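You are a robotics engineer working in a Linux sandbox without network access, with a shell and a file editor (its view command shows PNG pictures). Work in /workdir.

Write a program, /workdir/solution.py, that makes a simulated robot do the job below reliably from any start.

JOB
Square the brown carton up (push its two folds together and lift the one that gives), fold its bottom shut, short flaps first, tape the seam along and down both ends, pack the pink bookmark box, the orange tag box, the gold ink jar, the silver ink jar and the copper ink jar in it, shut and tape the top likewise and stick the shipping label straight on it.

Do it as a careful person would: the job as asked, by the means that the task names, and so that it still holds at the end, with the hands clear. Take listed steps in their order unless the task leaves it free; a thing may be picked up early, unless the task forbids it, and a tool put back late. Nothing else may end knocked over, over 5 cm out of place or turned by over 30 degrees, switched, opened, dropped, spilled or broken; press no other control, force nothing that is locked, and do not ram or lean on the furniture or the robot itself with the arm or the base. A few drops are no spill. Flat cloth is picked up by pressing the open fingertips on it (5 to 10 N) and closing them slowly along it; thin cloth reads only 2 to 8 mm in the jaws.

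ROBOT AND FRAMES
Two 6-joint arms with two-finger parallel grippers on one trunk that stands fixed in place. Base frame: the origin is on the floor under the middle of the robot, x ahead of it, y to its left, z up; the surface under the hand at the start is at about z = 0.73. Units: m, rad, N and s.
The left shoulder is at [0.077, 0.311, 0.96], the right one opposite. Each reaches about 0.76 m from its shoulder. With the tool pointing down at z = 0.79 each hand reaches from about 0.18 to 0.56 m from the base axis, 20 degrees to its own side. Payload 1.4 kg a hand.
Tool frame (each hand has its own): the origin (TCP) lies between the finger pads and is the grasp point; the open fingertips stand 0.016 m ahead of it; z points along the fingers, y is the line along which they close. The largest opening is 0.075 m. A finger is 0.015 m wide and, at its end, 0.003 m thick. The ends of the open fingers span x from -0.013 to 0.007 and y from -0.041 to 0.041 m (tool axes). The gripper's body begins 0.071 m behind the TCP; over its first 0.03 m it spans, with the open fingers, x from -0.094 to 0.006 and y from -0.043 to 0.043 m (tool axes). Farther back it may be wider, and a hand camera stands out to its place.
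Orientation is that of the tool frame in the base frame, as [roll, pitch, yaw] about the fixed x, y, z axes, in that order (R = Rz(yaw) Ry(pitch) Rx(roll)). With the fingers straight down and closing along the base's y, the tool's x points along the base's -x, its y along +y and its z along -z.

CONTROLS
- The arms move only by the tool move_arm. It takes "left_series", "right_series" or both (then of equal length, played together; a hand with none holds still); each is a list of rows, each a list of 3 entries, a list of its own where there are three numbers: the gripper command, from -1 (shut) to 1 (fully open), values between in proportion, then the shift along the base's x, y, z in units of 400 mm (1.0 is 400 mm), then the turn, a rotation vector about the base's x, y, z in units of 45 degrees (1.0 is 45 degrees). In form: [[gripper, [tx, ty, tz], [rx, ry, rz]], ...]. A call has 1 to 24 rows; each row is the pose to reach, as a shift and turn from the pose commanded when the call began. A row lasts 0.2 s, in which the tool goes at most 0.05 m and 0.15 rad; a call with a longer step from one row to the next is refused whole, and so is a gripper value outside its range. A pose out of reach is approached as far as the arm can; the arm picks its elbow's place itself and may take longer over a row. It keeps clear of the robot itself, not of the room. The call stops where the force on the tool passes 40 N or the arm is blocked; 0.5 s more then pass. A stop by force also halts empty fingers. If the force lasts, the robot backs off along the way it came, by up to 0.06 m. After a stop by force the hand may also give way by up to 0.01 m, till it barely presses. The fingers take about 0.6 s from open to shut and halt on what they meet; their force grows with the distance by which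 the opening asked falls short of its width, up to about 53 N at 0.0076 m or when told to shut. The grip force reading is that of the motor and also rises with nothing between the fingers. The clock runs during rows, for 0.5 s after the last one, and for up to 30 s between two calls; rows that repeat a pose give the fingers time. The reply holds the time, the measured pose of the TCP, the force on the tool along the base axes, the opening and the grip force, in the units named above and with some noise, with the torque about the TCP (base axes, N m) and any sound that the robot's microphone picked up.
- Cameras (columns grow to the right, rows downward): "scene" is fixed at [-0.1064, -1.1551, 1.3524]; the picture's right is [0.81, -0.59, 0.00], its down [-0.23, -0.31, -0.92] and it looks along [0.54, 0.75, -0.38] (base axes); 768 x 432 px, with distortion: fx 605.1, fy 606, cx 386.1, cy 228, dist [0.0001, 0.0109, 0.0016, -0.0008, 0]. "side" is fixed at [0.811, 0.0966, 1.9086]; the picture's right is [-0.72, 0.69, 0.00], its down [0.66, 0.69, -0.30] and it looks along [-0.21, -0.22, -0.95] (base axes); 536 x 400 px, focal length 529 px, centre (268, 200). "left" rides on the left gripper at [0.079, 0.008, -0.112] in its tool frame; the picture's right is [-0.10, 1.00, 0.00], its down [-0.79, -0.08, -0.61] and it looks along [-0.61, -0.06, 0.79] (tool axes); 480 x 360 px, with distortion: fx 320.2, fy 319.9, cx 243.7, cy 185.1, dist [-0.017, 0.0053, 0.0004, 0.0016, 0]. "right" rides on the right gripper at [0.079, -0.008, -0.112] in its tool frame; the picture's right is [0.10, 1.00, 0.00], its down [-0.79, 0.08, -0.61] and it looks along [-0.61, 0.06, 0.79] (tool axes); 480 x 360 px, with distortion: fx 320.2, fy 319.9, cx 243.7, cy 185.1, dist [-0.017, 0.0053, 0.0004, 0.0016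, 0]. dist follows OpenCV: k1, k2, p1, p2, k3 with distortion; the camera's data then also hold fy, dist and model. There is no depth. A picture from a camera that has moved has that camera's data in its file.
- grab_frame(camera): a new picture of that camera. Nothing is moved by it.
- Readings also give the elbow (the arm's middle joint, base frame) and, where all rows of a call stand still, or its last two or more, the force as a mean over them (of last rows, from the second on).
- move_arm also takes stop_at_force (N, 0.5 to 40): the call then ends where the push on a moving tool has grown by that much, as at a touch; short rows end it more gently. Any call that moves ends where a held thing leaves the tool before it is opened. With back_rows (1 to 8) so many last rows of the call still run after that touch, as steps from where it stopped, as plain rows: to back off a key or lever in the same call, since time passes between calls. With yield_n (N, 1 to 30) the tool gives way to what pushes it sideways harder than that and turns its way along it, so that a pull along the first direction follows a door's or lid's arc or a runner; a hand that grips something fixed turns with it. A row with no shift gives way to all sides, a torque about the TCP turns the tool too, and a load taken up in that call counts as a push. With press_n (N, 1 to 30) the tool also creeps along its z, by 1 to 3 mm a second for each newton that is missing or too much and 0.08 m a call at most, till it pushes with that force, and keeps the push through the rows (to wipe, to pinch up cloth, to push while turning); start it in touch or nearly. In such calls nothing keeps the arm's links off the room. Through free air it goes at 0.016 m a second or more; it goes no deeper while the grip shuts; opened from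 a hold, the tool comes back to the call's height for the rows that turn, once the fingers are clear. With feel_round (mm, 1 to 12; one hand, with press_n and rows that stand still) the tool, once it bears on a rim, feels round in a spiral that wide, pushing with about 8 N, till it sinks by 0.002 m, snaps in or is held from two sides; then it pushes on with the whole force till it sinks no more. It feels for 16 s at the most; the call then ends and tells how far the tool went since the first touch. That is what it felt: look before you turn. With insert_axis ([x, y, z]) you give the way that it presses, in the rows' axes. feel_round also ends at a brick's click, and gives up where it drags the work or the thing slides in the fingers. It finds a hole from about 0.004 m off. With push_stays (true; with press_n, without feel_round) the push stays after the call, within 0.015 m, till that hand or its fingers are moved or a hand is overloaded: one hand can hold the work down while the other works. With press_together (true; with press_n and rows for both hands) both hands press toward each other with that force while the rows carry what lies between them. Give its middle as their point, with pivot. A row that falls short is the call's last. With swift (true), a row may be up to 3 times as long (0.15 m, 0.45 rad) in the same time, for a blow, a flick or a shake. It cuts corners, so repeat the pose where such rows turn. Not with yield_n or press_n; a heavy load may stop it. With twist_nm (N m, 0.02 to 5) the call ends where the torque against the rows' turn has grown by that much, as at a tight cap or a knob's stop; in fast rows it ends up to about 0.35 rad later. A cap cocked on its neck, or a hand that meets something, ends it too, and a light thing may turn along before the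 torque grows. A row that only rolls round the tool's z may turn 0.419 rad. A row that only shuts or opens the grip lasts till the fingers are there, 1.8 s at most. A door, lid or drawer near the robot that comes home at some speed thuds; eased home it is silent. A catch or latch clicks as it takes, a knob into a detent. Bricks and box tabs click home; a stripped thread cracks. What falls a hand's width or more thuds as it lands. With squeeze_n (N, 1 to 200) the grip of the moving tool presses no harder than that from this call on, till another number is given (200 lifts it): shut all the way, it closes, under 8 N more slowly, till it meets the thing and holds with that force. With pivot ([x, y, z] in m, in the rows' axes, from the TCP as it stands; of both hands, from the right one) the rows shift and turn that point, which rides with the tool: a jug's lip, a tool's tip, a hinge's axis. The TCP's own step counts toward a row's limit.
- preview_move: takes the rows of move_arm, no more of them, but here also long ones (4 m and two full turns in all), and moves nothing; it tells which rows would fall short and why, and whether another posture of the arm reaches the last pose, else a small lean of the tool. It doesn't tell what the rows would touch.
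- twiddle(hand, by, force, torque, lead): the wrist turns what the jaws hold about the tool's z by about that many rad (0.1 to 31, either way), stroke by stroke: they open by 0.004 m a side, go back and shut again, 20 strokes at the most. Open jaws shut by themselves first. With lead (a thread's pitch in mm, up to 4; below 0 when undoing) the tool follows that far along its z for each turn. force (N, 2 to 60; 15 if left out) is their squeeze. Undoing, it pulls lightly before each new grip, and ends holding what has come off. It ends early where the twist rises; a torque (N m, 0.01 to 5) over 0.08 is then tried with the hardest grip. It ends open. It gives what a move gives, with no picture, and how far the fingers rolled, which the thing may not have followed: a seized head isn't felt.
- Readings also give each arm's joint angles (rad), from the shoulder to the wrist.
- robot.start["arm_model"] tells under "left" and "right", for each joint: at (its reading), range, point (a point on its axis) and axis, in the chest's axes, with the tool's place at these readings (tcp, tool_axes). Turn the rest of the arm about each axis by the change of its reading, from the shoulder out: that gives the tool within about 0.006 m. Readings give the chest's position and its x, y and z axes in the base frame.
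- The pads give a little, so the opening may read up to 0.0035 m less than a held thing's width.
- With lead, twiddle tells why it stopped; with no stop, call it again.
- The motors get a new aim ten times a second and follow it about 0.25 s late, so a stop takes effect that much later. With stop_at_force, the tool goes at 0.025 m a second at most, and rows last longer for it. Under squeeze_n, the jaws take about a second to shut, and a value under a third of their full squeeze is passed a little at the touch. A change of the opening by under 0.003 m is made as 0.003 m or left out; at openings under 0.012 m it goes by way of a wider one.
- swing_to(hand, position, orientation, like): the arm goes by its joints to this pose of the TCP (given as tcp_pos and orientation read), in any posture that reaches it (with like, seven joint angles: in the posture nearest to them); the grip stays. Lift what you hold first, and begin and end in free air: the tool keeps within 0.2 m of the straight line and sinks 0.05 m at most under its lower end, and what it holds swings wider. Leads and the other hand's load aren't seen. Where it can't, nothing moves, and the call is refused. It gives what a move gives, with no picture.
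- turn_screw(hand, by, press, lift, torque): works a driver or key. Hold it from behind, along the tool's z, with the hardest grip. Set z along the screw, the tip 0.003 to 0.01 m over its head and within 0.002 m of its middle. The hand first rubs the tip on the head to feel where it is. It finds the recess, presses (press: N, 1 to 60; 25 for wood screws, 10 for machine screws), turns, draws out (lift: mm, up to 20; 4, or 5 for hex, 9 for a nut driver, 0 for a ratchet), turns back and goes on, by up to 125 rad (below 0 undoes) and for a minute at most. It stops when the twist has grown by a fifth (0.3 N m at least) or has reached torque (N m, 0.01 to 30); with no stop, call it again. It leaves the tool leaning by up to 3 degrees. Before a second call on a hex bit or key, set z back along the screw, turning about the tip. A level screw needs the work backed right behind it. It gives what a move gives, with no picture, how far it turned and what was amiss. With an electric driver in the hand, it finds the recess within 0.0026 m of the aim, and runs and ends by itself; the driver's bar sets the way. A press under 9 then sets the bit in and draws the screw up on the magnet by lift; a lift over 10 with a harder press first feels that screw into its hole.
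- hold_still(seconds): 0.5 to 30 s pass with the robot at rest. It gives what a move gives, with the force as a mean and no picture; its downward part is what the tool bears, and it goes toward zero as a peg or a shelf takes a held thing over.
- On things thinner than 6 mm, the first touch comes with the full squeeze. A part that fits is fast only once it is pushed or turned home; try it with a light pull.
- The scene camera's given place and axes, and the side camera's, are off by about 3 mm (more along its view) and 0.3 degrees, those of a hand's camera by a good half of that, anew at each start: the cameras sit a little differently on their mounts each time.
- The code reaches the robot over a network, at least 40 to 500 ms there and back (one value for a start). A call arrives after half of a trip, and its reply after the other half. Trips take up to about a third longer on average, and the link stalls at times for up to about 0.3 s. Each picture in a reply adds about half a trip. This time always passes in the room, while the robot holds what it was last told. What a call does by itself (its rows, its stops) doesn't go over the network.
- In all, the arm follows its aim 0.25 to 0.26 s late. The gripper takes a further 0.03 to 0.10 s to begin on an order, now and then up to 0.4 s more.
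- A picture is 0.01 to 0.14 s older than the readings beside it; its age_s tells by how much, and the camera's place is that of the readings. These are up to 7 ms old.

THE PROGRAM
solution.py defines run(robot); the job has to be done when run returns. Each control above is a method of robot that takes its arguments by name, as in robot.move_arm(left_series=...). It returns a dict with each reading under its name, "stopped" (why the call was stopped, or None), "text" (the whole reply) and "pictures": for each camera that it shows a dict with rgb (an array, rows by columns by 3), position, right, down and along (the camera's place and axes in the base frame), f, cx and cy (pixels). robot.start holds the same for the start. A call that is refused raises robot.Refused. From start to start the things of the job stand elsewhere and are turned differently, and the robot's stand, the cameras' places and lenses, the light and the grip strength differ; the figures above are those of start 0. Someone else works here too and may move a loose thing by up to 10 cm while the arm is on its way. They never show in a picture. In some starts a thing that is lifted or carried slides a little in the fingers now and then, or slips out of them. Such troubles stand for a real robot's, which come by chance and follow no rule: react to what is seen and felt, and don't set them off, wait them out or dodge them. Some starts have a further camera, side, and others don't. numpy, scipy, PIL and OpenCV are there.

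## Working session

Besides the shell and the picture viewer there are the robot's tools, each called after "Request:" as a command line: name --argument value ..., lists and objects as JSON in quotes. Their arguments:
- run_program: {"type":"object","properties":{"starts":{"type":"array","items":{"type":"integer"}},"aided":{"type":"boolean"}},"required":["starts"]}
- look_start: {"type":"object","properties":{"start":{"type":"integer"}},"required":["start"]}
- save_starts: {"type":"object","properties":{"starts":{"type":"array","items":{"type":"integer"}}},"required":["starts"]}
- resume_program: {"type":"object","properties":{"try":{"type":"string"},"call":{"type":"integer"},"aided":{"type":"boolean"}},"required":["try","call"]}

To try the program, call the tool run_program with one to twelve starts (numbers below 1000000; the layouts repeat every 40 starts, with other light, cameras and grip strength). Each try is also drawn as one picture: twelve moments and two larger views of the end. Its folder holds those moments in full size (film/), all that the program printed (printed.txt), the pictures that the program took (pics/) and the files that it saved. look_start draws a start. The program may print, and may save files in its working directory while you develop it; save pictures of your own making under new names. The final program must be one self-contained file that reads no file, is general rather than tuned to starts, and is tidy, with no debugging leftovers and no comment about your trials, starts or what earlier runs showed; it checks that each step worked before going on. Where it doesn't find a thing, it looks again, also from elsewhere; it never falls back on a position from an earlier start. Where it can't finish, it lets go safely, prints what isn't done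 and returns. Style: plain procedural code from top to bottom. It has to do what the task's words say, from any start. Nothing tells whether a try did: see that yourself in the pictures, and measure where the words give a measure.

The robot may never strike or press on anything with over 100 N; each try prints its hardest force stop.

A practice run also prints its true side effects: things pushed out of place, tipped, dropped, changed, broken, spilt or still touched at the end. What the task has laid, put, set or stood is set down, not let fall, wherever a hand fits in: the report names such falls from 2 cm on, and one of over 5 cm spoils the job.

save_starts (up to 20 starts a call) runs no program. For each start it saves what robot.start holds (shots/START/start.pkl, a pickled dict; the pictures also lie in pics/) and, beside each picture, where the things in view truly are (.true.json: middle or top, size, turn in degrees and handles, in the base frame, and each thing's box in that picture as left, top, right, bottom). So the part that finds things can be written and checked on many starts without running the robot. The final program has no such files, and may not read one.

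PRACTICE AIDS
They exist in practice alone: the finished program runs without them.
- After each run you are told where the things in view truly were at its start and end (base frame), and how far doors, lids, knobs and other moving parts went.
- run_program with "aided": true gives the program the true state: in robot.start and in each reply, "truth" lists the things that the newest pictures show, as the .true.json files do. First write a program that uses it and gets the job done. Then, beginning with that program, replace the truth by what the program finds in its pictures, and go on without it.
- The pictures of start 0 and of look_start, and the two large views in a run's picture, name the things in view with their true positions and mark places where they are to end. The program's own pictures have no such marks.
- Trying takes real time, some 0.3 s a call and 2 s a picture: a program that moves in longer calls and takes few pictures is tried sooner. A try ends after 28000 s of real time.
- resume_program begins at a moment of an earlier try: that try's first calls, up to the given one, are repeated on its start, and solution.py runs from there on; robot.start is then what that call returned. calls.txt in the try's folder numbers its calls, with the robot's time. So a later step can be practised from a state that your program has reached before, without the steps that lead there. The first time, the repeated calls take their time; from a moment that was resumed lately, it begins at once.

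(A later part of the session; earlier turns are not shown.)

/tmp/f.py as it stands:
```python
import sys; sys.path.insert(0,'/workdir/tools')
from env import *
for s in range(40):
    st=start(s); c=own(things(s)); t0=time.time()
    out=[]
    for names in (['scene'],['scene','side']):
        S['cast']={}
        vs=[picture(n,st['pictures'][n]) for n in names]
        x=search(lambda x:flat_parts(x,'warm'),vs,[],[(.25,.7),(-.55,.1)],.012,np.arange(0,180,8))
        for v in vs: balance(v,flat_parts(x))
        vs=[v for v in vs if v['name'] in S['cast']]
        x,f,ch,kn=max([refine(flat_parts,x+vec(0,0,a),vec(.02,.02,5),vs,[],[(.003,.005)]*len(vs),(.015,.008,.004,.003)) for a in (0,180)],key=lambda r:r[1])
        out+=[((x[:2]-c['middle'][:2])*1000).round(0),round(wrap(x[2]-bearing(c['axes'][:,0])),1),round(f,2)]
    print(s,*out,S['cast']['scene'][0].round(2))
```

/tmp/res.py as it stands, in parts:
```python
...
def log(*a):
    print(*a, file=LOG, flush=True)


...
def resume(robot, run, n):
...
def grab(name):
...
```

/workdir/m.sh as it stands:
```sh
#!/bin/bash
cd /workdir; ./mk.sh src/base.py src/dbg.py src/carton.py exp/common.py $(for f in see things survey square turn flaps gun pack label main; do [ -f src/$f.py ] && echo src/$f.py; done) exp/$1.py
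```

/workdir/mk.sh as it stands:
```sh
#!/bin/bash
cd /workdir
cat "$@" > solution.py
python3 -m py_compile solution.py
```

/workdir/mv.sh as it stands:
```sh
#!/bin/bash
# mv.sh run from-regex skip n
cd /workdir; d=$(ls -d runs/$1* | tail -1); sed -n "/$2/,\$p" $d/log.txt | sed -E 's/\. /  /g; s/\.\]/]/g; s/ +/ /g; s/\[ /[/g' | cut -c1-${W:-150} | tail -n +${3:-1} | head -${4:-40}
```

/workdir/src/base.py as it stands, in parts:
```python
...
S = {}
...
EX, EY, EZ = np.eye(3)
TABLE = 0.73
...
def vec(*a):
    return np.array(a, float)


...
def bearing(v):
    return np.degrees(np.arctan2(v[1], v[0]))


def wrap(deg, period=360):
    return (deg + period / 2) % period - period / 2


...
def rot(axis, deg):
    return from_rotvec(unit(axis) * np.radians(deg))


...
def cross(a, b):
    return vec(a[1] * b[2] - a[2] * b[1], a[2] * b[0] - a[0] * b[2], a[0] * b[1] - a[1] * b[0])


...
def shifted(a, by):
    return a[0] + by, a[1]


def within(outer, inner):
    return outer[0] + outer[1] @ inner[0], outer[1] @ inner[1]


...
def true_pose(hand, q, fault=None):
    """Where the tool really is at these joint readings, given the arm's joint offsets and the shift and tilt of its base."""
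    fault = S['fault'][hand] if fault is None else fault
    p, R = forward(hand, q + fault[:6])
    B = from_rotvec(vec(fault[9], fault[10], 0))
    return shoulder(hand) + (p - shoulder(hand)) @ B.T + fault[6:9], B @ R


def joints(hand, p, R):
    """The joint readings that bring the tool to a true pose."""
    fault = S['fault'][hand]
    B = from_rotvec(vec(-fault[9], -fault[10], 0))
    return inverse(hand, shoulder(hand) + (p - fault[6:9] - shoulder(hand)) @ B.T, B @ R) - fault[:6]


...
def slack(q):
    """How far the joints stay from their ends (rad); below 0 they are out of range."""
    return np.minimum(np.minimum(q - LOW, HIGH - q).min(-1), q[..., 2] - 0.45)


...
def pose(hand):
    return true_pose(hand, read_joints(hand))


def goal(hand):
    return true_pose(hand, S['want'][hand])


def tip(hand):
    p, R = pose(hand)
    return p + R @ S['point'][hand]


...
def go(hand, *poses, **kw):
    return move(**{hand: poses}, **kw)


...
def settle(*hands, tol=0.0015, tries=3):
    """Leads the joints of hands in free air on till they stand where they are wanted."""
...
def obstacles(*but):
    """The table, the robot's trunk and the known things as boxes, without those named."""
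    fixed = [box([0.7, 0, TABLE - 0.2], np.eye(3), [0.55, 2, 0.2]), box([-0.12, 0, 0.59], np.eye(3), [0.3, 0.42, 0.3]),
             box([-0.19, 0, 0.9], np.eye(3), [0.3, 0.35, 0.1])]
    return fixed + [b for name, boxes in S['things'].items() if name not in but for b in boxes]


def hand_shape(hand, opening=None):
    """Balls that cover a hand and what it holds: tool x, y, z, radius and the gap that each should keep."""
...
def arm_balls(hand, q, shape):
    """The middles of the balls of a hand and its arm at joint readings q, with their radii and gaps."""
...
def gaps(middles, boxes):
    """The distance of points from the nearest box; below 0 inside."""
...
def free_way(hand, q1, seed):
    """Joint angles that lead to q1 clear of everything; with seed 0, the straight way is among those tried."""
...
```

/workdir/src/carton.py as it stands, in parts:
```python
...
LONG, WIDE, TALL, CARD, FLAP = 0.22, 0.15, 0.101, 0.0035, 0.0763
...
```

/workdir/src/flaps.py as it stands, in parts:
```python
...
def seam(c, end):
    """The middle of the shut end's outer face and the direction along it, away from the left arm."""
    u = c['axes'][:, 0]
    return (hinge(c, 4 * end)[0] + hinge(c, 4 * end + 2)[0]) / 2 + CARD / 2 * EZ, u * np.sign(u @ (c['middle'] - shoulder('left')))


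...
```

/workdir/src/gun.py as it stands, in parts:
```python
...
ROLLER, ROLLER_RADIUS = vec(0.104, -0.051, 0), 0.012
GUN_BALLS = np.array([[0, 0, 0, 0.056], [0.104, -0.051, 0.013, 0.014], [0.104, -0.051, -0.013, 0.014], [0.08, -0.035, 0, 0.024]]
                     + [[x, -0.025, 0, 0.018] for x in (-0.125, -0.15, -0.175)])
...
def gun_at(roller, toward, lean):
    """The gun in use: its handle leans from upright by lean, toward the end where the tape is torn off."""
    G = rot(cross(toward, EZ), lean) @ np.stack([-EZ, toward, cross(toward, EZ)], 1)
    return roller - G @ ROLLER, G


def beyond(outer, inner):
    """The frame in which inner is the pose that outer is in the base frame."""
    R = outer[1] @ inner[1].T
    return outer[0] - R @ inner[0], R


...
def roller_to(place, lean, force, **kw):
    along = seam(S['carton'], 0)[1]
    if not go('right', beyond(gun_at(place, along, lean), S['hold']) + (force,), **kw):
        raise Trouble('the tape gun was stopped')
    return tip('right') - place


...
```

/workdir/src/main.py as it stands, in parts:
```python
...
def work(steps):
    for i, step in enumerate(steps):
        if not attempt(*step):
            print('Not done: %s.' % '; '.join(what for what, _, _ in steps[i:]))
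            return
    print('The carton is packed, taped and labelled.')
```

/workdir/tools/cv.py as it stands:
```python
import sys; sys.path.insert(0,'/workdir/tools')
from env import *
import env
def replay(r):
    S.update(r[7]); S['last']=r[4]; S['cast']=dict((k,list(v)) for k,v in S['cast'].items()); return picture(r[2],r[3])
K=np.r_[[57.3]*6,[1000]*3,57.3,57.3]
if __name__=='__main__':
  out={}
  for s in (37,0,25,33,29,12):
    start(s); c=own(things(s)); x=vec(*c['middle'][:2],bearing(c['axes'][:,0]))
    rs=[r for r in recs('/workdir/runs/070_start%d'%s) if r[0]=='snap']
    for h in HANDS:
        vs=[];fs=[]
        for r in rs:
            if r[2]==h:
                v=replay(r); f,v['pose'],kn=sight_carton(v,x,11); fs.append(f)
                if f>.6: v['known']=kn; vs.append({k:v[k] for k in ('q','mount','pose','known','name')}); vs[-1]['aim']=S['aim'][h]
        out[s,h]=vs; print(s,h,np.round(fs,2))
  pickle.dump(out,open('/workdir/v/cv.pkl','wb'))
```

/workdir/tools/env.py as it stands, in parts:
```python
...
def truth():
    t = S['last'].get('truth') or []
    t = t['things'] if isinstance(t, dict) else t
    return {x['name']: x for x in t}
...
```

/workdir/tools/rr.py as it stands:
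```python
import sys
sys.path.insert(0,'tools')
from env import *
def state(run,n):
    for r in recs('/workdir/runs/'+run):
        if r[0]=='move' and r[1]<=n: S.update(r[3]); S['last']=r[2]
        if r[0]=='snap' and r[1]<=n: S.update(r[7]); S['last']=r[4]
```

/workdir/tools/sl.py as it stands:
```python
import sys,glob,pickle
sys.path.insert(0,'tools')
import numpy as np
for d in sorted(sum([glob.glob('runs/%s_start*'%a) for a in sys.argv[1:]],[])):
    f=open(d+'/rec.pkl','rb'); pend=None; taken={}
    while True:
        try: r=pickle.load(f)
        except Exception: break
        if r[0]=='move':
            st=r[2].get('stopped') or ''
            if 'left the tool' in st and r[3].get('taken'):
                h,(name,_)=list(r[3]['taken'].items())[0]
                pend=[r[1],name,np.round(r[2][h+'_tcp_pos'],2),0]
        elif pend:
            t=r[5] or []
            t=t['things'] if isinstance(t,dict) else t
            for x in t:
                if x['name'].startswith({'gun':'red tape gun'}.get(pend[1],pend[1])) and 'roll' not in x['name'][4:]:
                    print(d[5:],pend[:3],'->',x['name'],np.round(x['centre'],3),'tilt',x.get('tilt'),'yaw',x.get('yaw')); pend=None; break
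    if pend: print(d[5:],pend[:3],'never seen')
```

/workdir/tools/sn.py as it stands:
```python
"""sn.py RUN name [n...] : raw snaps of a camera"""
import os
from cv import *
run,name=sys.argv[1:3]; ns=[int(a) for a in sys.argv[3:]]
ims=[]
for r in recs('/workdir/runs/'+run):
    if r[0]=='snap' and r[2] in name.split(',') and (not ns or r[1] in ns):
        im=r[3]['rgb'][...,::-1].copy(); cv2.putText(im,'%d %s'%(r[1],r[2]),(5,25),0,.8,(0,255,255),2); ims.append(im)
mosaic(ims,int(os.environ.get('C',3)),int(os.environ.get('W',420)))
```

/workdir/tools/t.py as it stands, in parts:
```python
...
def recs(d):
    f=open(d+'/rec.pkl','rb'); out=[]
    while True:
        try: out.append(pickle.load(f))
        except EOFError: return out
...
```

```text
truly, parts that move: brown carton left wall turns from 90 (shut) to 0 (open) degrees: 2 at the start, 2 to 135 on the way, 87.9 at the end; brown carton front top flap turns from 90 (shut) to 0 (open) degrees: 0 at the start, -0.3 to 2.9 on the way, 0.4 at the end; brown carton left top flap turns from 90 (shut) to 0 (open) degrees: 0 at the start, 0 to 0 on the way, 0 at the end; brown carton back wall turns from 90 (shut) to 0 (open) degrees: 178 at the start, 45 to 178 on the way, 92.1 at the end; brown carton front bottom flap turns from 90 (shut) to 0 (open) degrees: 0 at the start, 0 to 90.3 on the way, 90.1 at the end; brown carton left bottom flap turns from 90 (shut) to 0 (open) degrees: 0 at the start, 0 to 95 on the way, 89.8 at the end; brown carton back top flap turns from 90 (shut) to 0 (open) degrees: 0 at the start, -0.7 to 1.4 on the way, 0.8 at the end; brown carton back bottom flap turns from 90 (shut) to 0 (open) degrees: 0 at the start, -2.4 to 90.3 on the way, 89.9 at the end
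While shutting and taping the bottom: the tape does not run down both ends.
While shutting and taping the bottom: the right arm was stopped on its way.
While shutting and taping the bottom: the tape gun is out of reach.
While shutting and taping the bottom: the fingers missed the tape gun.
While shutting and taping the bottom: the tape does not run down both ends.
While shutting and taping the bottom: the tape does not run down both ends.
Not done: shutting and taping the bottom; turning the carton over; packing the pink bookmark box; packing the orange tag box; packing the gold ink jar; packing the silver ink jar; packing the copper ink jar; shutting and taping the top; taking the label; laying the label on; pressing the label on; putting the tape gun back.

start 351: the program ran to its end; ended at 1025 s after 529 calls; force stops 0; side effects: none; picture: runs/119_start351/film.png
truly, at the start (base frame, m): pink bookmark box middle [0.485, 0.105, 0.746], turned -90.0 degrees; brown carton inside top [0.474, -0.181, 0.808], turned -83.0 degrees; orange tag box middle [0.57, 0.105, 0.75], turned -90.0 degrees; gold ink jar middle [0.648, 0.169, 0.754], turned -90.0 degrees; silver ink jar middle [0.648, 0.105, 0.754], turned -90.0 degrees; copper ink jar middle [0.648, 0.041, 0.754], turned -90.0 degrees; shipping label middle [0.753, 0.05, 0.805], turned -109.0 degrees; brown carton left bottom flap middle [0.429, -0.151, 0.738], turned to 0.0 degrees (shut 90.0, open 0.0); brown carton front bottom flap middle [0.43, -0.186, 0.732], turned to 0.0 degrees (shut 90.0, open 0.0); brown carton left wall middle [0.514, -0.14, 0.738], turned to 2.0 degrees (shut 90.0, open 0.0); brown carton back bottom flap middle [0.449, -0.335, 0.741], turned to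 0.0 degrees (shut 90.0, open 0.0); brown carton right bottom flap middle [0.457, -0.369, 0.734], turned to -0.0 degrees (shut 90.0, open 0.0); brown carton back wall middle [0.537, -0.324, 0.741], turned to 178.0 degrees (shut 90.0, open 0.0); brown carton left top flap middle [0.598, -0.13, 0.738], turned to 0.0 degrees (shut 90.0, open 0.0); brown carton front top flap middle [0.606, -0.164, 0.732], turned to 0.0 degrees (shut 90.0, open 0.0); brown carton right wall middle [0.541, -0.359, 0.734], turned to 2.0 degrees (shut 90.0, open 0.0)
truly, at the end (base frame, m): brown carton middle [0.51, -0.149, 0.782], turned -49.0 degrees; pink bookmark box middle [0.518, 0.116, 0.746], turned -91.0 degrees; brown carton inside top [0.452, -0.2, 0.739], turned -49.0 degrees; orange tag box middle [0.575, 0.105, 0.75], turned -91.0 degrees; gold ink jar middle [0.648, 0.169, 0.754], turned -90.0 degrees; silver ink jar middle [0.648, 0.105, 0.754], turned -90.0 degrees; copper ink jar middle [0.648, 0.041, 0.754], turned -90.0 degrees; shipping label middle [0.753, 0.05, 0.805], turned -109.0 degrees; brown carton back top flap middle [0.399, -0.252, 0.874], turned to 0.1 degrees (shut 90.0, open 0.0); brown carton right top flap middle [0.529, -0.284, 0.869], turned to -0.0 degrees (shut 90.0, open 0.0); brown carton back wall middle [0.398, -0.253, 0.786], turned to 91.9 degrees (shut 90.0, open 0.0); red tape gun middle [0.45, -0.585, 0.759], turned 44.0 degrees; brown carton right wall middle [0.528, -0.285, 0.784], turned to 88.1 degrees (shut 90.0, open 0.0); brown carton back bottom flap middle [0.426, -0.229, 0.733], turned to 88.8 degrees (shut 90.0, open 0.0); brown carton left top flap middle [0.382, -0.116, 0.869], turned to -0.2 degrees (shut 90.0, open 0.0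); brown carton right bottom flap middle [0.501, -0.258, 0.737], turned to 89.8 degrees (shut 90.0, open 0.0)
truly, parts that move: brown carton left bottom flap turns from 90 (shut) to 0 (open) degrees: 0 at the start, -2.7 to 98.6 on the way, 89.7 at the end; brown carton front bottom flap turns from 90 (shut) to 0 (open) degrees: 0 at the start, -0.1 to 90.3 on the way, 90.1 at the end; brown carton left wall turns from 90 (shut) to 0 (open) degrees: 2 at the start, 2 to 135 on the way, 88.1 at the end; brown carton back bottom flap turns from 90 (shut) to 0 (open) degrees: 0 at the start, -2.1 to 89 on the way, 88.8 at the end; brown carton right bottom flap turns from 90 (shut) to 0 (open) degrees: -0 at the start, -4.9 to 172 on the way, 89.8 at the end; brown carton back wall turns from 90 (shut) to 0 (open) degrees: 178 at the start, 45 to 178 on the way, 91.9 at the end; brown carton left top flap turns from 90 (shut) to 0 (open) degrees: 0 at the start, -3.5 to 1.3 on the way, -0.2 at the end; brown carton front top flap turns from 90 (shut) to 0 (open) degrees: 0 at the start, -0.4 to 5.5 on the way, 1 at the end
While shutting and taping the bottom: the flap does not fold.
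While packing the pink bookmark box: the fingers missed the pink bookmark box.
While packing the pink bookmark box: the pink bookmark box was moved.
While packing the pink bookmark box: the pink bookmark box is out of reach.
While packing the pink bookmark box: the pink bookmark box is out of reach.
While packing the pink bookmark box: the pink bookmark box is out of reach.
While packing the pink bookmark box: the pink bookmark box is out of reach.
Not done: packing the pink bookmark box; packing the orange tag box; packing the gold ink jar; packing the silver ink jar; packing the copper ink jar; shutting and taping the top; taking the label; laying the label on; pressing the label on; putting the tape gun back.
```

```bash
cd /workdir && grep -n -E "TROUBLE|MARK|STEP" runs/119_start340/log.txt | tail -12 | cut -c1-100; W=130 ./mv.sh 119_start340 'MARK shut' 1 48 | grep -v -E "^travel|^aim"; python3 tools/sl.py $(ls runs | grep ^119) 2>&1 | cut -c1-200 | head -20
```

```text
382:MARK shut 258
396:TROUBLE 269 the right arm was stopped on its way
408:STEP shutting and taping the bottom 277 544.2
438:TROUBLE 290 the tape gun is out of reach
447:STEP shutting and taping the bottom 296 594.9
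464:TROUBLE 304 the tape gun is out of reach
473:STEP shutting and taping the bottom 310 624.0
490:TROUBLE 318 the tape gun is out of reach
499:STEP shutting and taping the bottom 324 652.9
516:TROUBLE 332 the tape gun is out of reach
525:STEP shutting and taping the bottom 338 681.6
542:TROUBLE 346 the tape gun is out of reach
MARK shut 258
 #259 r [474 -587 847] e [62 51 49] F [-4 5 -1] w50.6/0 
 #260 r [407 -637 795] e [-5 1 -3] F [0 1 0] w50.6/0 
 #261 r [416 -642 803] e [4 -4 5] F [-3 4 0] w50.6/0 
 fit gun [0.4546 -0.5595 45.5736] found 0.82 doubt 1.8 [('right', 1145)] ERR -1 -3 -0
 #263 r [420 -636 762] e [4 -2 4] F [-1 -0 0] w50.6/0 
 #264 r [421 -635 748] e [4 -1 5] F [-1 -0 0] w50.6/0 
 #265 r [416 -634 742] e [-0 -0 -1] F [-3 5 2] w50.6/0 
 #266 r [416 -634 742] e [-0 0 -1] F [0 -1 2] w21.8/54 
 #267 r [416 -633 774] e [-0 2 -9] F [-0 0 -7] w21.8/54 
 #268 r [488 -353 951] e [-66 -51 91] F [-0 0 -0] w0.0/42 stopped in row 15 (right hand): the held thing left the tool; the comm
 #269 l [370 -145 903] e [-1 -3 -8] F [-2 3 10] w51.5/0 
TROUBLE 269 the right arm was stopped on its way
 #270 r [526 -529 1003] e [-0 0 -0] F [-0 0 1] w0.0/42 
 #271 r [526 -528 1036] e [0 0 4] F [-4 4 -3] w0.0/41 
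 #272 l [375 -145 907] e [1 -0 -8] F [-1 2 10] w66.6/0 
 #273 l [345 -116 950] e [-2 6 -15] F [3 -2 1] w66.6/0 
 #274 l [344 -115 956] e [-3 7 -18] F [0 -1 -2] w66.6/0 
 #275 l [381 364 978] e [-4 7 -12] F [3 0 1] w66.6/0 
anchor left
 #276 l [380 361 984] e [-5 4 -6] F [2 -0 -1] w66.6/0 
 #277 r [359 -440 992] e [0 -0 2] F [2 -0 2] w0.0/42 
STEP shutting and taping the bottom 277 544.2
 #278 l [347 21 1040] e [-1 -1 -1] F [-3 2 -2] w0.0/41 
 see #280 0 ['sc', 'le'] found 0.92 [398 -173 857] yaw -45 open 90 [54 92 53 96 4 -2 0 2] ERR [-7 -2 1] rot [-0 -0 -0] open 2 flap
 #281 l [384 359 987] e [-1 1 -3] F [2 0 2] w0.0/41 
 fit gun [0.5517 -0.5069 167.9251] found 0.12 doubt 3.6 [('scene', 299), ('side', 197)] ERR 96 50 122
 fit gun [0.539 -0.4765 159.6543] found 0.12 doubt 3.6 [('scene', 310), ('side', 204)] ERR 84 80 114
 fit gun [0.5948 -0.456 141.7637] found 0.13 doubt 4.6 [('scene', 285), ('side', 202)] ERR 139 101 96
 #284 r [398 -554 935] e [-1 2 -1] F [-4 0 -1] w0.0/42 
 fit gun [0.6155 -0.4508 134.7793] found 0.35 doubt 3.3 [('right', 376), ('scene', 285)] ERR -23 6 2
 fit gun [0.5409 -0.4764 159.7255] found 0.10 doubt 3.4 [('right', 405), ('scene', 310)] ERR -98 -20 27
 fit gun [0.5953 -0.4271 134.4686] found 0.20 doubt 4.1 [('scene', 277), ('side', 210)] ERR -43 30 1
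 #286 r [511 -486 877] e [-58 44 -39] F [-4 4 -1] w0.0/42 
 #287 r [569 -530 921] e [-0 0 4] F [-4 5 -1] w0.0/42 
 fit gun [0.5523 -0.4688 156.5719] found 0.13 doubt 2.8 [('right', 802), ('right', 405)] ERR -86 -12 24
 fit gun [0.5535 -0.5186 170.3996] found 0.08 doubt 4.5 [('right', 483), ('right', 365)] ERR -85 -62 37
```

```bash
cd /workdir && cat tools/sl.py; cat src/things.py | sed -n 1,140p
```

```text
import sys,glob,pickle
sys.path.insert(0,'tools')
import numpy as np
for d in sorted(sum([glob.glob('runs/%s_start*'%a) for a in sys.argv[1:]],[])):
    f=open(d+'/rec.pkl','rb'); pend=None; taken={}
    while True:
        try: r=pickle.load(f)
        except Exception: break
        if r[0]=='move':
            st=r[2].get('stopped') or ''
            if 'left the tool' in st and r[3].get('taken'):
                h,(name,_)=list(r[3]['taken'].items())[0]
                pend=[r[1],name,np.round(r[2][h+'_tcp_pos'],2),0]
        elif pend:
            t=r[5] or []
            t=t['things'] if isinstance(t,dict) else t
            for x in t:
                if x['name'].startswith({'gun':'red tape gun'}.get(pend[1],pend[1])) and 'roll' not in x['name'][4:]:
                    print(d[5:],pend[:3],'->',x['name'],np.round(x['centre'],3),'tilt',x.get('tilt'),'yaw',x.get('yaw')); pend=None; break
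    if pend: print(d[5:],pend[:3],'never seen')


# ---------------------------------------------------------------- how the things look

TITLES = {'flat': 'flat carton', 'tray': 'tray', 'gun': 'tape gun', 'label': 'shipping label', 'pink': 'pink bookmark box', 'orange': 'orange tag box',
          'gold': 'gold ink jar', 'silver': 'silver ink jar', 'copper': 'copper ink jar'}
# For each thing the step and the turns with which it is sought, and the share of its outline that must be found.
SEARCH = {'flat': (0.012, np.arange(0, 180, 8), 0.55), 'tray': (0.012, np.arange(0, 180, 8), 0.3), 'gun': (0.01, np.arange(0, 360, 8), 0.4),
          'label': (0.01, np.arange(-60, 61, 10), 0.45), 'pink': (0.008, np.arange(0, 180, 8), 0.45), 'orange': (0.008, np.arange(0, 180, 10), 0.45)}


def part(at, middle, half, colour, form=CUBE):
    return box(at[0] + at[1] @ middle, at[1], half), colour, form


def placed(x, z):
    return vec(x[0], x[1], z), rot(EZ, x[2])


def flat_carton(x):
    u = heading(x[2])
    return carton(vec(x[0], x[1], TABLE + 0.0061), np.stack([u, EZ, cross(u, EZ)], 1), 2, np.zeros(8))


def carton_parts(c):
    return [(plate, 'tan', CUBE) for plate in plates(c)]


def flat_parts(x, colour='card'):
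    """The upper face of the flat carton."""
    every, thin = plates(flat_carton(x)), 0.0015
    return [(box(every[k][0] + thin * EZ - trim * every[k][1][:, 1], every[k][1], every[k][2] - vec(0, trim, thin)), colour, CUBE)
            for k, trim in ((1, 0), (2, 0), (5, 0.0004), (6, 0.0009), (9, 0.0004), (10, 0.0009))]


def thing_parts(name, x):
    """The parts by which a loose thing is known, at a place and turn x."""
    at = placed(x, TABLE)
    if name == 'flat':
        return flat_parts(x)
    if name == 'gun':
        return [part(at, vec(-0.0023, 0.006, 0.03), (0.0536, 0.0536, 0.024), 'tape', DRUM), part(at, vec(-0.0023, 0.006, 0.054), (0.0355, 0.0355, 0.001), 'red', DRUM),
                part(at, vec(-0.1257, -0.0225, 0.0295), (0.0635, 0.01, 0.015), 'red')]
    if name == 'label':
        return [part(at, vec(0, 0, 0.0745), (0.051, 0.0387, 0.0002), 'white'), part(at, vec(0.036, 0, 0.037), (0.0535, 0.0586, 0.0366), 'grey')]
    if name == 'tray':
        return [part(at, vec(0, 0, 0.005), (0.125, 0.1, 0.005), 'green')]
    return [part(at, vec(0, 0, 0.003 + SIZES[name][2] / 2), SIZES[name] / 2, name)]


def known(*but):
    """The boxes of the things that may hide others."""
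    return [b for name, boxes in S['things'].items() if name not in but + ('tray', 'beyond') for b in boxes]


def slops(views):
    return [(0.0015, 0.005) if view['name'] in HANDS else (0.002, 0.003) for view in views]


def doubt(information, yaw, lever):
    """How far a fitted thing may be off, from what is known of its place and, at this index, its turn."""
    spread = np.sqrt(np.diag(np.linalg.inv(information)))
    return max(spread[0], spread[1], lever * np.radians(spread[yaw]))


def worth(view, points):
    """How well a view shows these points: its pixels to a metre there, less where it is aslant or they are hidden."""
    sight = points.mean(0) - view['pose'][0]
    return in_sight(view, points, []).mean() * view['K'][0, 0] * sight[2] ** 2 / np.linalg.norm(sight) ** 3


def close_up(view, points):
    return view['name'] in HANDS and worth(view, points) > 250 and view['pose'][1][2, 2] < -0.15


def find_jar(name, views, middle, extent):
    """The likeliest lid within an extent of a middle, and how sure that is.
    In a glare all metals look alike, so the metal counts for less where no other jar is in question or more views are of no help."""
    others, best = known(name), (vec(*middle[:2], 0), 0)
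    lenient = all(jar in S['things'] for jar in JARS if jar != name) or extent[0] < 0.05 or len(views) > 9
    for view in views:
        for at, share, metal in lids(view):
            if np.all(np.abs(at[:2] - middle[:2]) < extent) and gaps(at - 0.03 * EZ, others) > 0.012 and in_sight(view, at[None], others)[0]:
                sureness = share / 0.66 * (1 if metal == name else 0.82 if lenient else 0.6)
                best = max(best, (vec(*ranged(view, at)[:2], 0), sureness if close_up(view, at[None]) else sureness / 1.6), key=lambda fit: fit[1])
    log('  jar', name, best[0], 'sure %.2f' % best[1], error(name, best[0]))
    return best


def fit_thing(name, x, views):
    """Fits a thing near x in the two views that show that place best. Gives its place and turn, and how sure that is: from 1 on it can be grasped by it."""
    if name in JARS:
        return find_jar(name, views, x, (0.02, 0.02))
    points = corners([p[0] for p in thing_parts(name, x)])
    points = (points + points.mean(0)) / 2
    views = sorted(views, key=lambda view: worth(view, points))[::-1][:2]
    views = [view for view in views if worth(view, points) >= 0.5 * worth(views[0], points)]
    step, _, need = SEARCH[name]
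    x, found, _, information = refine(lambda x: thing_parts(name, x), x, vec(0.02, 0.02, 10), views, known(name), slops(views), (1.2 * step, 0.006, 0.004, 0.003))
    off = doubt(information, 2, 0.18 if name == 'gun' else 0.1)
    log('  fit', name, x, 'found %.2f doubt %.1f' % (found, 1000 * off), [(v['name'], int(worth(v, points))) for v in views], error(name, x))
    return x, found / need if off < 0.004 and close_up(views[0], points) else min(found / need, 0.99) * min(1, 0.004 / off)


def locate(name, views, middle, extent):
    if name in JARS:
        return find_jar(name, views, middle, extent)
    step, yaws, _ = SEARCH[name]
    peaks = search(lambda x: thing_parts(name, x)[:None if name == 'gun' else 1], views, [] if name == 'tray' else known(name), middle, extent, step, yaws, 3)
    fits = [fit_thing(name, x, views) for x in peaks]
    return max(zip(fits, (1.25, 1.05, 1)), key=lambda f: f[0][1] * f[1])[0]


def note(name, x, rise=0.0):
    """Keeps a thing's place and turn, and the room that it takes."""
    S['at'][name] = x
    if name == 'gun':
        p, G = lying_gun(x)
        S['things'][name] = [box(p, G, [0.05, 0.05, 0.027]), box(p + G @ vec(0.085, -0.04, 0), G, [0.032, 0.024, 0.027]),
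                             box(p + G @ vec(-0.125, -0.025, 0), G, [0.065, 0.011, 0.015])]
    elif name == 'label':
        S['things'][name] = [part(placed(x, TABLE), middle, half, None)[0] for middle, half in
                             ((vec(0.033, 0, 0.0375), (0.059, 0.06, 0.0375)), (vec(-0.04, 0, 0.0745), (0.015, 0.042, 0.004)))]
    elif name == 'tray':
        S['things'][name] = [thing_parts(name, x)[0][0]]
    else:
        foot = TABLE + rise + (0.004 if gaps(vec(x[0], x[1], TABLE), S['things']['tray']) <= 0 else 0)
        S['things'][name] = [box(*placed(x, foot + SIZES[name][2] / 2), SIZES[name] / 2)]


def look_down(target, lean=0.0, hand=None):
    """A view from above a place, by the camera of the nearer hand."""
    hand = hand or ('left' if target[1] > -0.08 else 'right')
    if np.linalg.norm((tip(OTHER[hand]) - target)[:2]) < 0.25:
        park(OTHER[hand])
    S['grip'][hand] = -1
    aim_camera(hand, vec(target[0], target[1], TABLE + 0.02), lean * EY - EZ, 0.34)
    return picture(hand)
```

```bash
cd /workdir && sed -n 140,185p src/things.py; python3 tools/sl.py 095 098 103 109 110 113 119 2>&1 | grep gun | cut -c1-160
```

```text
def seek(name, views):
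    """Finds a loose thing on the table, first near where it last was. Till the views show it well, more are taken:
    from above its likeliest place, and all over the table."""
    S['things'].pop(name, None)
    last = S['at'].get(name)
    spots = sorted([vec(x, y, 0) for x in (0.38, 0.58) for y in (-0.55, -0.2, 0.15)], key=lambda p: 0 if last is None else np.linalg.norm((p - last)[:2]))
    for k in range(0 if last is None else -3, 11):
        x, sureness = locate(name, views, last, (0.13, 0.13)) if k < 0 else locate(name, views, vec(0.5, -0.18), (0.32, 0.62))
        if sureness >= 1:
            return note(name, x)
        x = last if k == -3 else x
        target = spots[k // 2] if k > 0 and k % 2 else corners([p[0] for p in thing_parts(name, x)]).mean(0)
        views.append(look_down(target, 0.25 * (0, 1, -1)[(k if k < 0 else k // 2) % 3]))
    raise Trouble('the %s is not to be found' % TITLES[name])


def recheck(name, hand):
    """Looks at a thing again from the hand that hovers over it. Gives the rigid motion by which it is off, or None if that is more than a little."""
    old, views, at, opening = S['at'][name], [picture(hand)], goal(hand), S['grip'][hand]
    x, sureness = fit_thing(name, old, views)
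    if sureness < 1.2:
        x, sureness = max((x, sureness), locate(name, views, old, (0.12, 0.12)), key=lambda f: f[1])
    if sureness >= 1:
        note(name, x)
    else:
        seek(name, views + [picture(camera) for camera in S['fixed']])
        park(OTHER[hand])
    x = S['at'][name]
    turn = rot(EZ, 0 if name in JARS else wrap(x[2] - old[2], 180 if name in SIZES else 360))
    if np.linalg.norm((x - old)[:2]) > 0.015 or turn[0, 0] < 0.99:
        return None
    if sureness < 1:
        S['grip'][hand] = opening
        travel(hand, at)
        settle(hand)
    return vec(x[0], x[1], 0) - turn @ vec(old[0], old[1], 0), turn


def level(c):
    """The carton resting on the table, with the axis that is most nearly upright quite so."""
    up = c['axes'][:, np.abs(c['axes'][2]).argmax()]
    return on_table(moved(c, from_rotvec(cross(up, EZ) * np.sign(up[2]))))


def altered(c, x):
098_start201 [413, 'gun', array([ 0.56, -0.46,  1.22])] -> red tape gun [ 0.771 -0.486  0.759] tilt 0 yaw 131.0
098_start206 [196, 'gun', array([ 0.48, -0.63,  0.97])] -> red tape gun [ 0.517 -0.638  0.759] tilt 0 yaw 28.0
109_start273 [645, 'gun', array([ 0.52, -0.53,  1.06])] never seen
110_start288 [160, 'gun', array([ 0.5 , -0.59,  0.83])] -> red tape gun [ 0.526 -0.539  0.759] tilt 0 yaw 18.0
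110_start310 [716, 'gun', array([ 0.41, -0.65,  0.81])] -> red tape gun [ 0.425 -0.596  0.759] tilt 0 yaw 46.0
110_start310 [757, 'gun', array([ 0.47, -0.61,  0.91])] -> red tape gun [ 0.473 -0.634  0.759] tilt 0 yaw 75.0
110_start314 [159, 'gun', array([ 0.41, -0.63,  0.81])] -> red tape gun [ 0.477 -0.613  0.759] tilt 0 yaw 61.0
110_start316 [751, 'gun', array([ 0.46, -0.6 ,  0.89])] -> red tape gun [ 0.467 -0.606  0.759] tilt 0 yaw 60.0
110_start316 [971, 'gun', array([ 0.55, -0.58,  0.8 ])] -> red tape gun [ 0.577 -0.57   0.759] tilt 0 yaw 2.0
113_start321 [363, 'gun', array([ 0.51, -0.57,  0.99])] -> red tape gun [ 0.618 -0.535  0.759] tilt 0 yaw 89.0
113_start321 [980, 'gun', array([ 0.43, -0.64,  0.87])] -> red tape gun [ 0.439 -0.611  0.759] tilt 0 yaw 48.0
113_start322 [294, 'gun', array([ 0.53, -0.51,  1.04])] -> red tape gun [ 0.818 -0.348  0.776] tilt 90 yaw 92.0
113_start326 [293, 'gun', array([ 0.59, -0.34,  1.05])] -> red tape gun [ 0.778 -0.406  0.759] tilt 0 yaw 94.0
113_start332 [875, 'gun', array([ 0.42, -0.64,  0.81])] -> red tape gun [ 0.433 -0.603  0.759] tilt 0 yaw 47.0
119_start340 [268, 'gun', array([ 0.52, -0.53,  1.01])] -> red tape gun [ 0.669 -0.482  0.759] tilt 0 yaw 133.0
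119_start347 [161, 'gun', array([ 0.41, -0.65,  0.82])] -> red tape gun [ 0.5   -0.621  0.759] tilt 0 yaw 42.0
119_start348 [448, 'gun', array([ 0.48, -0.61,  0.87])] -> red tape gun [ 0.556 -0.586  0.759] tilt 0 yaw 84.0
```

```bash
cd /workdir && C=2 W=480 python3 tools/sn.py 119_start340 right 285 288 | tail -2
```

```text
(no output)
```

View /workdir/v/a.png

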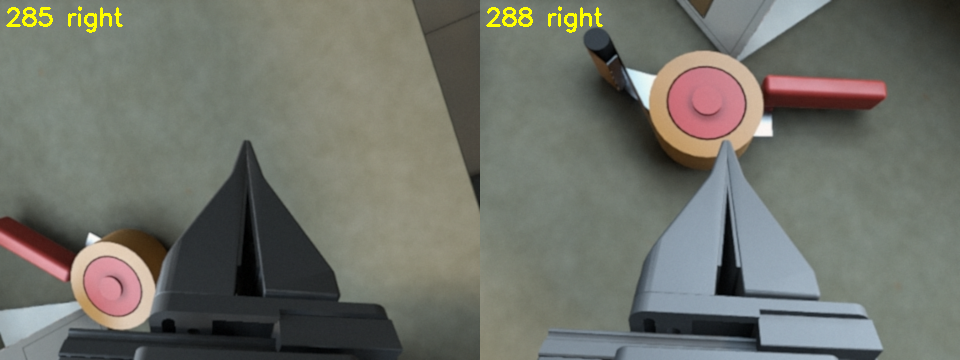

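```bash
cd /workdir && cat > /tmp/q.py <<'E'
exec(open('tools/rr.py').read())
state('119_start340',267)
middle, along = seam(S['carton'], 0); across=cross(EZ,along)
start = middle + (LONG / 2 + CARD + ROLLER_RADIUS) * along + 0.004 * across - 0.055 * EZ
t=beyond(gun_at(start + 0.05 * along + 0.005 * EZ, along, -5), S['hold'])
for i,q in enumerate(free_way('right',joints('right',*t),0)):
    p,G=within(true_pose('right',q),S['hold'])
    b=p+GUN_BALLS[:,:3]@G.T
    m,r,_=arm_balls('right',q,hand_shape('right')); d=gaps(m,obstacles())-r
    if i%2==0: print(i,'roll',(p*1000).round(0),'low %.0f'%(1000*((b[:,2]-GUN_BALLS[:,3]).min()-TABLE)),'nose',G[:,0].round(1),'axis',G[:,2].round(1),'q',np.degrees(q).round(0),'slack %.2f clear %.0f(%d)'%(slack(q),1000*d.min(),d.argmin()))
E
python3 /tmp/q.py; grep -E "TROUBLE|tape wall|tape top|^heard|MARK|shift gun" runs/119_start348/log.txt | sed 's/rip/r/g' | cut -c1-110 | tail -42
```

```text
travel right 0.009 [0.013 0.048]
0 roll [ 451. -551.  819.] low 33 nose [0.6 0.8 0. ] axis [-0.1  0.   1. ] q [-54.  63.  52.  69.  23.  70.] slack 0.33 clear 33(86)
2 roll [ 440. -536.  825.] low 39 nose [0.5 0.9 0. ] axis [-0.2  0.1  1. ] q [-54.  59.  57.  63.  27.  59.] slack 0.43 clear 39(102)
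4 roll [ 427. -523.  826.] low 40 nose [ 0.3  1.  -0. ] axis [-0.4  0.1  0.9] q [-53.  56.  64.  57.  30.  48.] slack 0.54 clear 38(102)
6 roll [ 433. -509.  830.] low 44 nose [ 0.1  1.  -0.1] axis [-0.5  0.2  0.8] q [-50.  52.  68.  50.  34.  37.] slack 0.66 clear 38(102)
8 roll [ 459. -493.  882.] low 96 nose [-0.1  0.9 -0.3] axis [-0.7  0.1  0.7] q [-44.  45.  64.  50.  38.  27.] slack 0.66 clear 40(102)
10 roll [ 490. -475.  948.] low 162 nose [-0.2  0.8 -0.5] axis [-0.9  0.1  0.5] q [-39.  41.  54.  54.  41.  17.] slack 0.50 clear 36(87)
12 roll [ 524. -455.  971.] low 180 nose [-0.3  0.6 -0.7] axis [-1.  -0.1  0.3] q [-33.  37.  56.  47.  45.   7.] slack 0.52 clear 35(87)
14 roll [ 560. -428.  954.] low 140 nose [-0.2  0.4 -0.9] axis [-1.  -0.3  0.1] q [-28.  31.  72.  27.  48.  -3.] slack 0.69 clear 47(87)
16 roll [ 571. -408.  870.] low 46 nose [-0.2  0.3 -0.9] axis [-0.9 -0.4  0.1] q [-25.  35.  83.  14.  51. -14.] slack 0.64 clear 46(87)
18 roll [ 582. -384.  898.] low 66 nose [-0.2  0.2 -1. ] axis [-0.8 -0.6  0. ] q [-21.  35.  76.  25.  54. -25.] slack 0.58 clear 45(87)
20 roll [ 594. -356.  938.] low 98 nose [-0.1  0.1 -1. ] axis [-0.7 -0.7  0. ] q [-18.  36.  65.  38.  58. -36.] slack 0.53 clear 47(87)
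22 roll [ 600. -341.  959.] low 116 nose [-0.1  0.1 -1. ] axis [-0.6 -0.8  0. ] q [-16.  37.  58.  45.  59. -41.] slack 0.50 clear 48(87)
MARK finding the things 54
MARK squaring the carton up 126
MARK standing it on its top 161
shift gun cost 0.0 ((-1, 22, 0), 0)
MARK creased 211
MARK first 256
MARK shut 291
MARK steady 326
heard rrrrrrrrrrr
  tape wall right [True, True]
  tape wall left [False, False]
TROUBLE 363 the tape does not run down both ends
MARK shut 389
MARK steady 425
heard 
TROUBLE 448 the right arm was stopped on its way
shift gun cost 7.4 ((1, -30, -10), 0)
TROUBLE 467 the tape gun is out of reach
shift gun cost 8.6 ((1, -30, -20), 0)
TROUBLE 484 the fingers missed the tape gun
shift gun cost 8.6 ((1, -30, -20), 0)
shift gun cost 8.6 ((1, -30, -20), 0)
MARK shut 526
MARK steady 559
heard rrrrrrrrrrrrrsnap
  tape wall right [True, True]
  tape wall left [True, False]
TROUBLE 598 the tape does not run down both ends
MARK shut 645
MARK steady 680
heard rrrrrrrrrrrsnap
  tape wall right [True, True]
  tape wall left [False, False]
TROUBLE 721 the tape does not run down both ends
```

```bash
cd /workdir && grep -E " off |edge |near |heard:|MARK shut|MARK steady" runs/119_start348/log.txt | sed -E 's/\. /  /g; s/\.\]/]/g; s/ +/ /g; s/\[ /[/g; s/ (True|False)//; s/ ! heard: /!/; s/ F \[.*//; s/past /p/; s/sunk /s/; s/edge /e/' | tr -d '\n' | sed 's/MARK shut/\n\nMARK shut/g' | cut -c1-1300
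```

```text
e0.18689263460783376 0.2208926346078338 [1 1 1 1 1 1 2 9 4 0 0 0 0]

MARK shut 291 off 4 [1 -0 -6]!rip off 19 [0 -1 -7]!rip off 31 [0 -0 -8] e-18 p-24 s-1 e-13 p-21 s-1!rip e-9 p-16 s-1 e-4 p-10 s-0 e0 p-3 s-2 e5 p2 s2 e9 p8 s9 e14 p11 s26!rip off 7 [-18 -5 -3] off 16 [-10 -5 -4]!rip off 35 [1 -4 -2]!rip off 70 [2 -3 -2]!rip off 113 [2 -4 -2]MARK steady 326!rip off 143 [2 -5 -2]!rip off 173 [5 -4 -3]!rip off 198 [6 -6 -2] e-18 p-26 s0!rip e-13 p-21 s0 e-9 p-15 s1 e-4 p-11 s1 e0 p-4 s1 e5 p10 s12!rip near 0.009 [4 -4 -3] near 0.015 [4 -3 -1] near 0.025 [5 -2 1] near 0.037 [7 -4 2] near 0.05 [7 -4 3]!snap

MARK shut 389 off 4 [2 -1 -9] off 19 [1 -2 -12] off 31 [1 -1 -9] e-18 p-27 s-2 e-13 p-22 s-2 e-9 p-17 s-2 e-4 p-10 s-2 e0 p-4 s-4 e5 p3 s-4 e9 p8 s-1 e14 p14 s5 e18 p19 s29 off 7 [-23 -3 -2] off 16 [-15 -3 -3] off 35 [-1 -3 -2] off 70 [3 -4 -2] off 113 [2 -4 -2]MARK steady 425 off 143 [0 -3 -2] off 173 [15 -15 -2] off 198 [14 -15 -3] e-18 p-28 s2 e-13 p-24 s2 e-9 p-18 s2 e-4 p-15 s2 e0 p-9 s2 e5 p-6 s2 e9 p1 s2 e14 p20 s20 near 0.009 [8 -8 -1] near 0.015 [8 -6 -0] near 0.025 [8 -6 0] near 0.037 [9 -5 2] near 0.05 [9 -4 3]

MARK shut 526 off 4 [0 1 -9]!rip off 19 [-2 -1 -12]!rip off 31 [-2 -0 -9] e-18 p-25 s0!rip e-13 p-19 s0 e-9 p-12 s0 e-4 p-8 s-2 e0 p0 s1 e5 p8 s25!rip off 7 [-22 -2 -1] off 16 [-14 -3 -2]!rip off 35 [1 -3 -1]!rip off 70 [5 -2 -1]!rip off 113 [5 -3 -1]MARK steady 559!rip off 143 [3 -2 -0]!rip off 173 [2 -2 0]!rip off 198 [6 -2 -0]!rip e-18 p-23 s-1 e-13 p-21 s-2 e-9 p-17 s-2 e-4 p-13 s-2 e0 p-7 s-2 e5 p10 s10 near 0.009 [13 -11 -1] near 0.015 [13 -9 1]!rip near 0.025 [13 -10 2]!rip near 0.037 [13 -10 3]!rip near 0.05 [13 -10 3]!snap

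MARK shut 645 off 4 [-1 -3 -7]!rip off 19 [-2 -4 -7]!rip off 31 [-2 -4 -8] e-18 p-28 s0 e-13 p-25 s1!rip e-9 p-20 s0 e-4 p-16 s0 e0 p-11 s0 e5 p0 s2 e9 p4 s4 e14 p9 s32!rip off 7 [-23 -5 -2] off 16 [-14 -6 -3]!rip off 35 [0 -5 -2]!rip off 70 [3 -4 -1]!rip off 113 [5 -4 -1]MARK steady 680!rip off 143 [1 -4 -1]!rip off 173 [2 -5 -2]!rip off 198 [7 -5 -1] e-18 p-25 s-1!rip e-13 p-22 s-1 e-9 p-18 s-1 e-4 p-12 s-0 e0 p-6 s-0 e5 p1 s1 e9 p14 s17!rip near 0.009 [8 -6 -1] near 0.015 [8 -5 -0] near 0.025 [9 -5 1] near 0.037 [11 -7 3] near 0.05 [12 -7 4]!snap
```

```bash
cd /workdir && grep -n -B8 "tape wall left" runs/119_start348/log.txt | grep -E " #[0-9]+ l" | cut -c1-60; python3 - <<'E'
exec(open('tools/rr.py').read())
import cv2
ims=[]
for r in recs('/workdir/runs/119_start348'):
    if r[0]=='snap' and r[2] in('left','right') and (r[1] in range(357,364) or r[1] in range(592,599) or r[1] in range(715,722)):
        im=r[3]['rgb'].copy(); cv2.putText(im,str(r[1]),(5,25),0,0.8,(255,255,0),2); ims.append(cv2.resize(im,(360,270)))
print(len(ims))
while len(ims)%3: ims.append(ims[0]*0)
cv2.imwrite('/workdir/v/a.png',np.hstack([np.vstack(ims[i:i+2]) for i in range(0,6,2)])[...,::-1])
E
```

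```text
568-  #361 l [304. -93. 974.] e [-5. -0. -1.] F [-2.  5. -3.
570-  #363 l [385. 360. 989.] e [-0.  3. -1.] F [3. 0. 2.] w
958-  #595 l [ 317. -123.  972.] e [-10.   4.  -3.] F [-4.  
960-  #596 l [ 319. -126.  975.] e [-8.  1. -0.] F [-4.  4. 
962-  #598 l [385. 362. 990.] e [1. 5. 0.] F [4. 0. 2.] w74.
1174-  #719 l [ 315. -109.  972.] e [-5. -0. -0.] F [-3.  4.
1176-  #721 l [382. 360. 989.] e [-3.  3. -1.] F [2. 0. 0.] 
6
```

View /workdir/v/a.png

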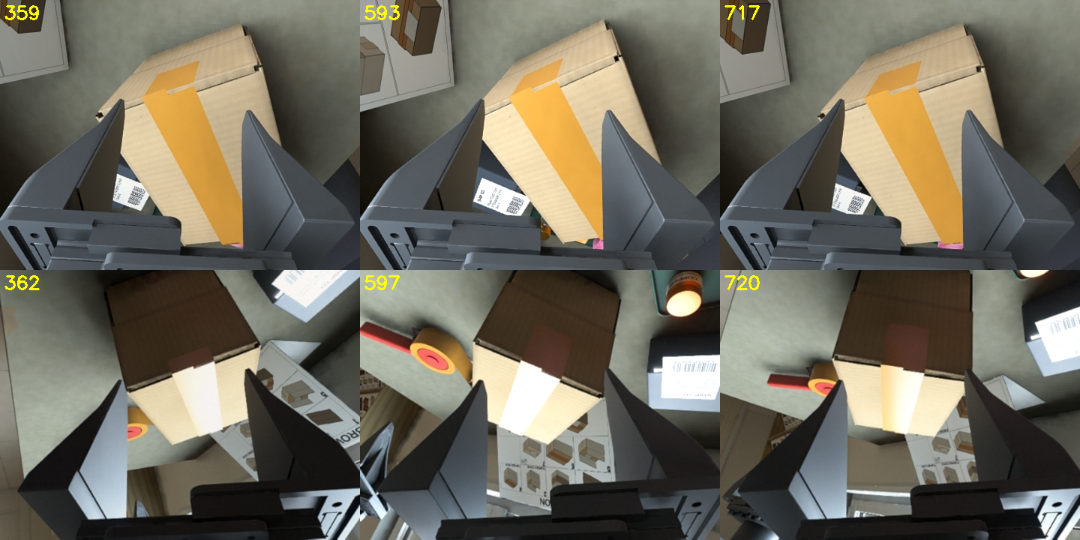

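```bash
cd /workdir && cat > exp/x1.py <<'E'


TRIES = 1


def trial(lean, yaw, force, tilt=0):
    middle, along = seam(S['carton'], 0)
    wall = middle - (LONG / 2 + CARD + ROLLER_RADIUS) * along
    def at(out, depth, f):
        p, G = gun_at(wall - out * along - depth * EZ, along, lean)
        R = rot(EZ, yaw) @ rot(along, tilt)
        r = p + G @ ROLLER
        return beyond((r + R @ (p - r), R @ G), S['hold']) + (f * along,)
    try:
        go('right', at(0.03, 0.02, 0), step=0.015)
        settle('right', tries=1)
        go('right', at(0.004, 0.02, 0), step=0.008, rest=0)
        go('right', at(0, 0.02, force), step=0.008)
        S['heard'] = ''
        for d in (0.035, 0.05, 0.065, 0.08):
            go('right', at(0, d, force), step=0.012)
        heard = S['heard'].replace('None', '-').replace('rip', 'r')
        off = (tip('right') - wall) @ along
        F = S['last']['right_wrist_force'] @ along
        grab('scene')
        g = truth().get('red tape gun')
        real = ''
        if g:
            d = vec(*g['centre']) - g['handles'][0]
            p, G = within(pose('right'), S['hold'])
            m = G @ vec(0.086, 0.02, 0)
            real = 'lean+%.1f yaw%+.0f tilt %s d %s' % (np.degrees(np.arctan2(d @ along, -d[2]) - np.arctan2(m @ along, -m[2])), wrap(g['yaw'] - bearing(along)), g['tilt'], ((vec(*g['centre']) - p - G @ vec(-.039, -.005, 0)) @ G * 1000).round(0))
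        log('TRIAL', lean, yaw, force, tilt, heard, 'off %.1f F %.1f' % (1000 * off, F), real)
        go('right', at(0.004, 0.08, 0), rest=0)
        go('right', at(0.05, 0.065, 0), at(0.05, -0.02, 0), step=0.012)
    except Trouble as t:
        log('TRIAL', lean, yaw, force, t)


def rest():
    middle, along = seam(S['carton'], 0)
    go('right', shifted(goal('right'), 0.06 * EZ) + (0 * EZ,), step=0.01)
    roller_to(middle - 0.17 * along + 0.04 * EZ, 54, 0 * EZ, step=0.02)
    for a in [(54, 0, 5), (50, 0, 5), (46, 0, 5), (42, 0, 5), (58, 0, 5), (62, 0, 5), (58, -6, 5), (58, 6, 5), (58, -12, 5), (58, 12, 5), (54, -6, 5), (54, 6, 5), (58, 0, 3.5), (58, 0, 2.2), (54, 0, 7.5), (54, 0, 5, 6), (54, 0, 5, -6), (54, 0, 5)]:
        trial(*a)


def run(robot):
    resume(robot, '119_start348', 326)
    work([('taping', rest, ())])
E
./m.sh x1
```

```text
(no output)
```

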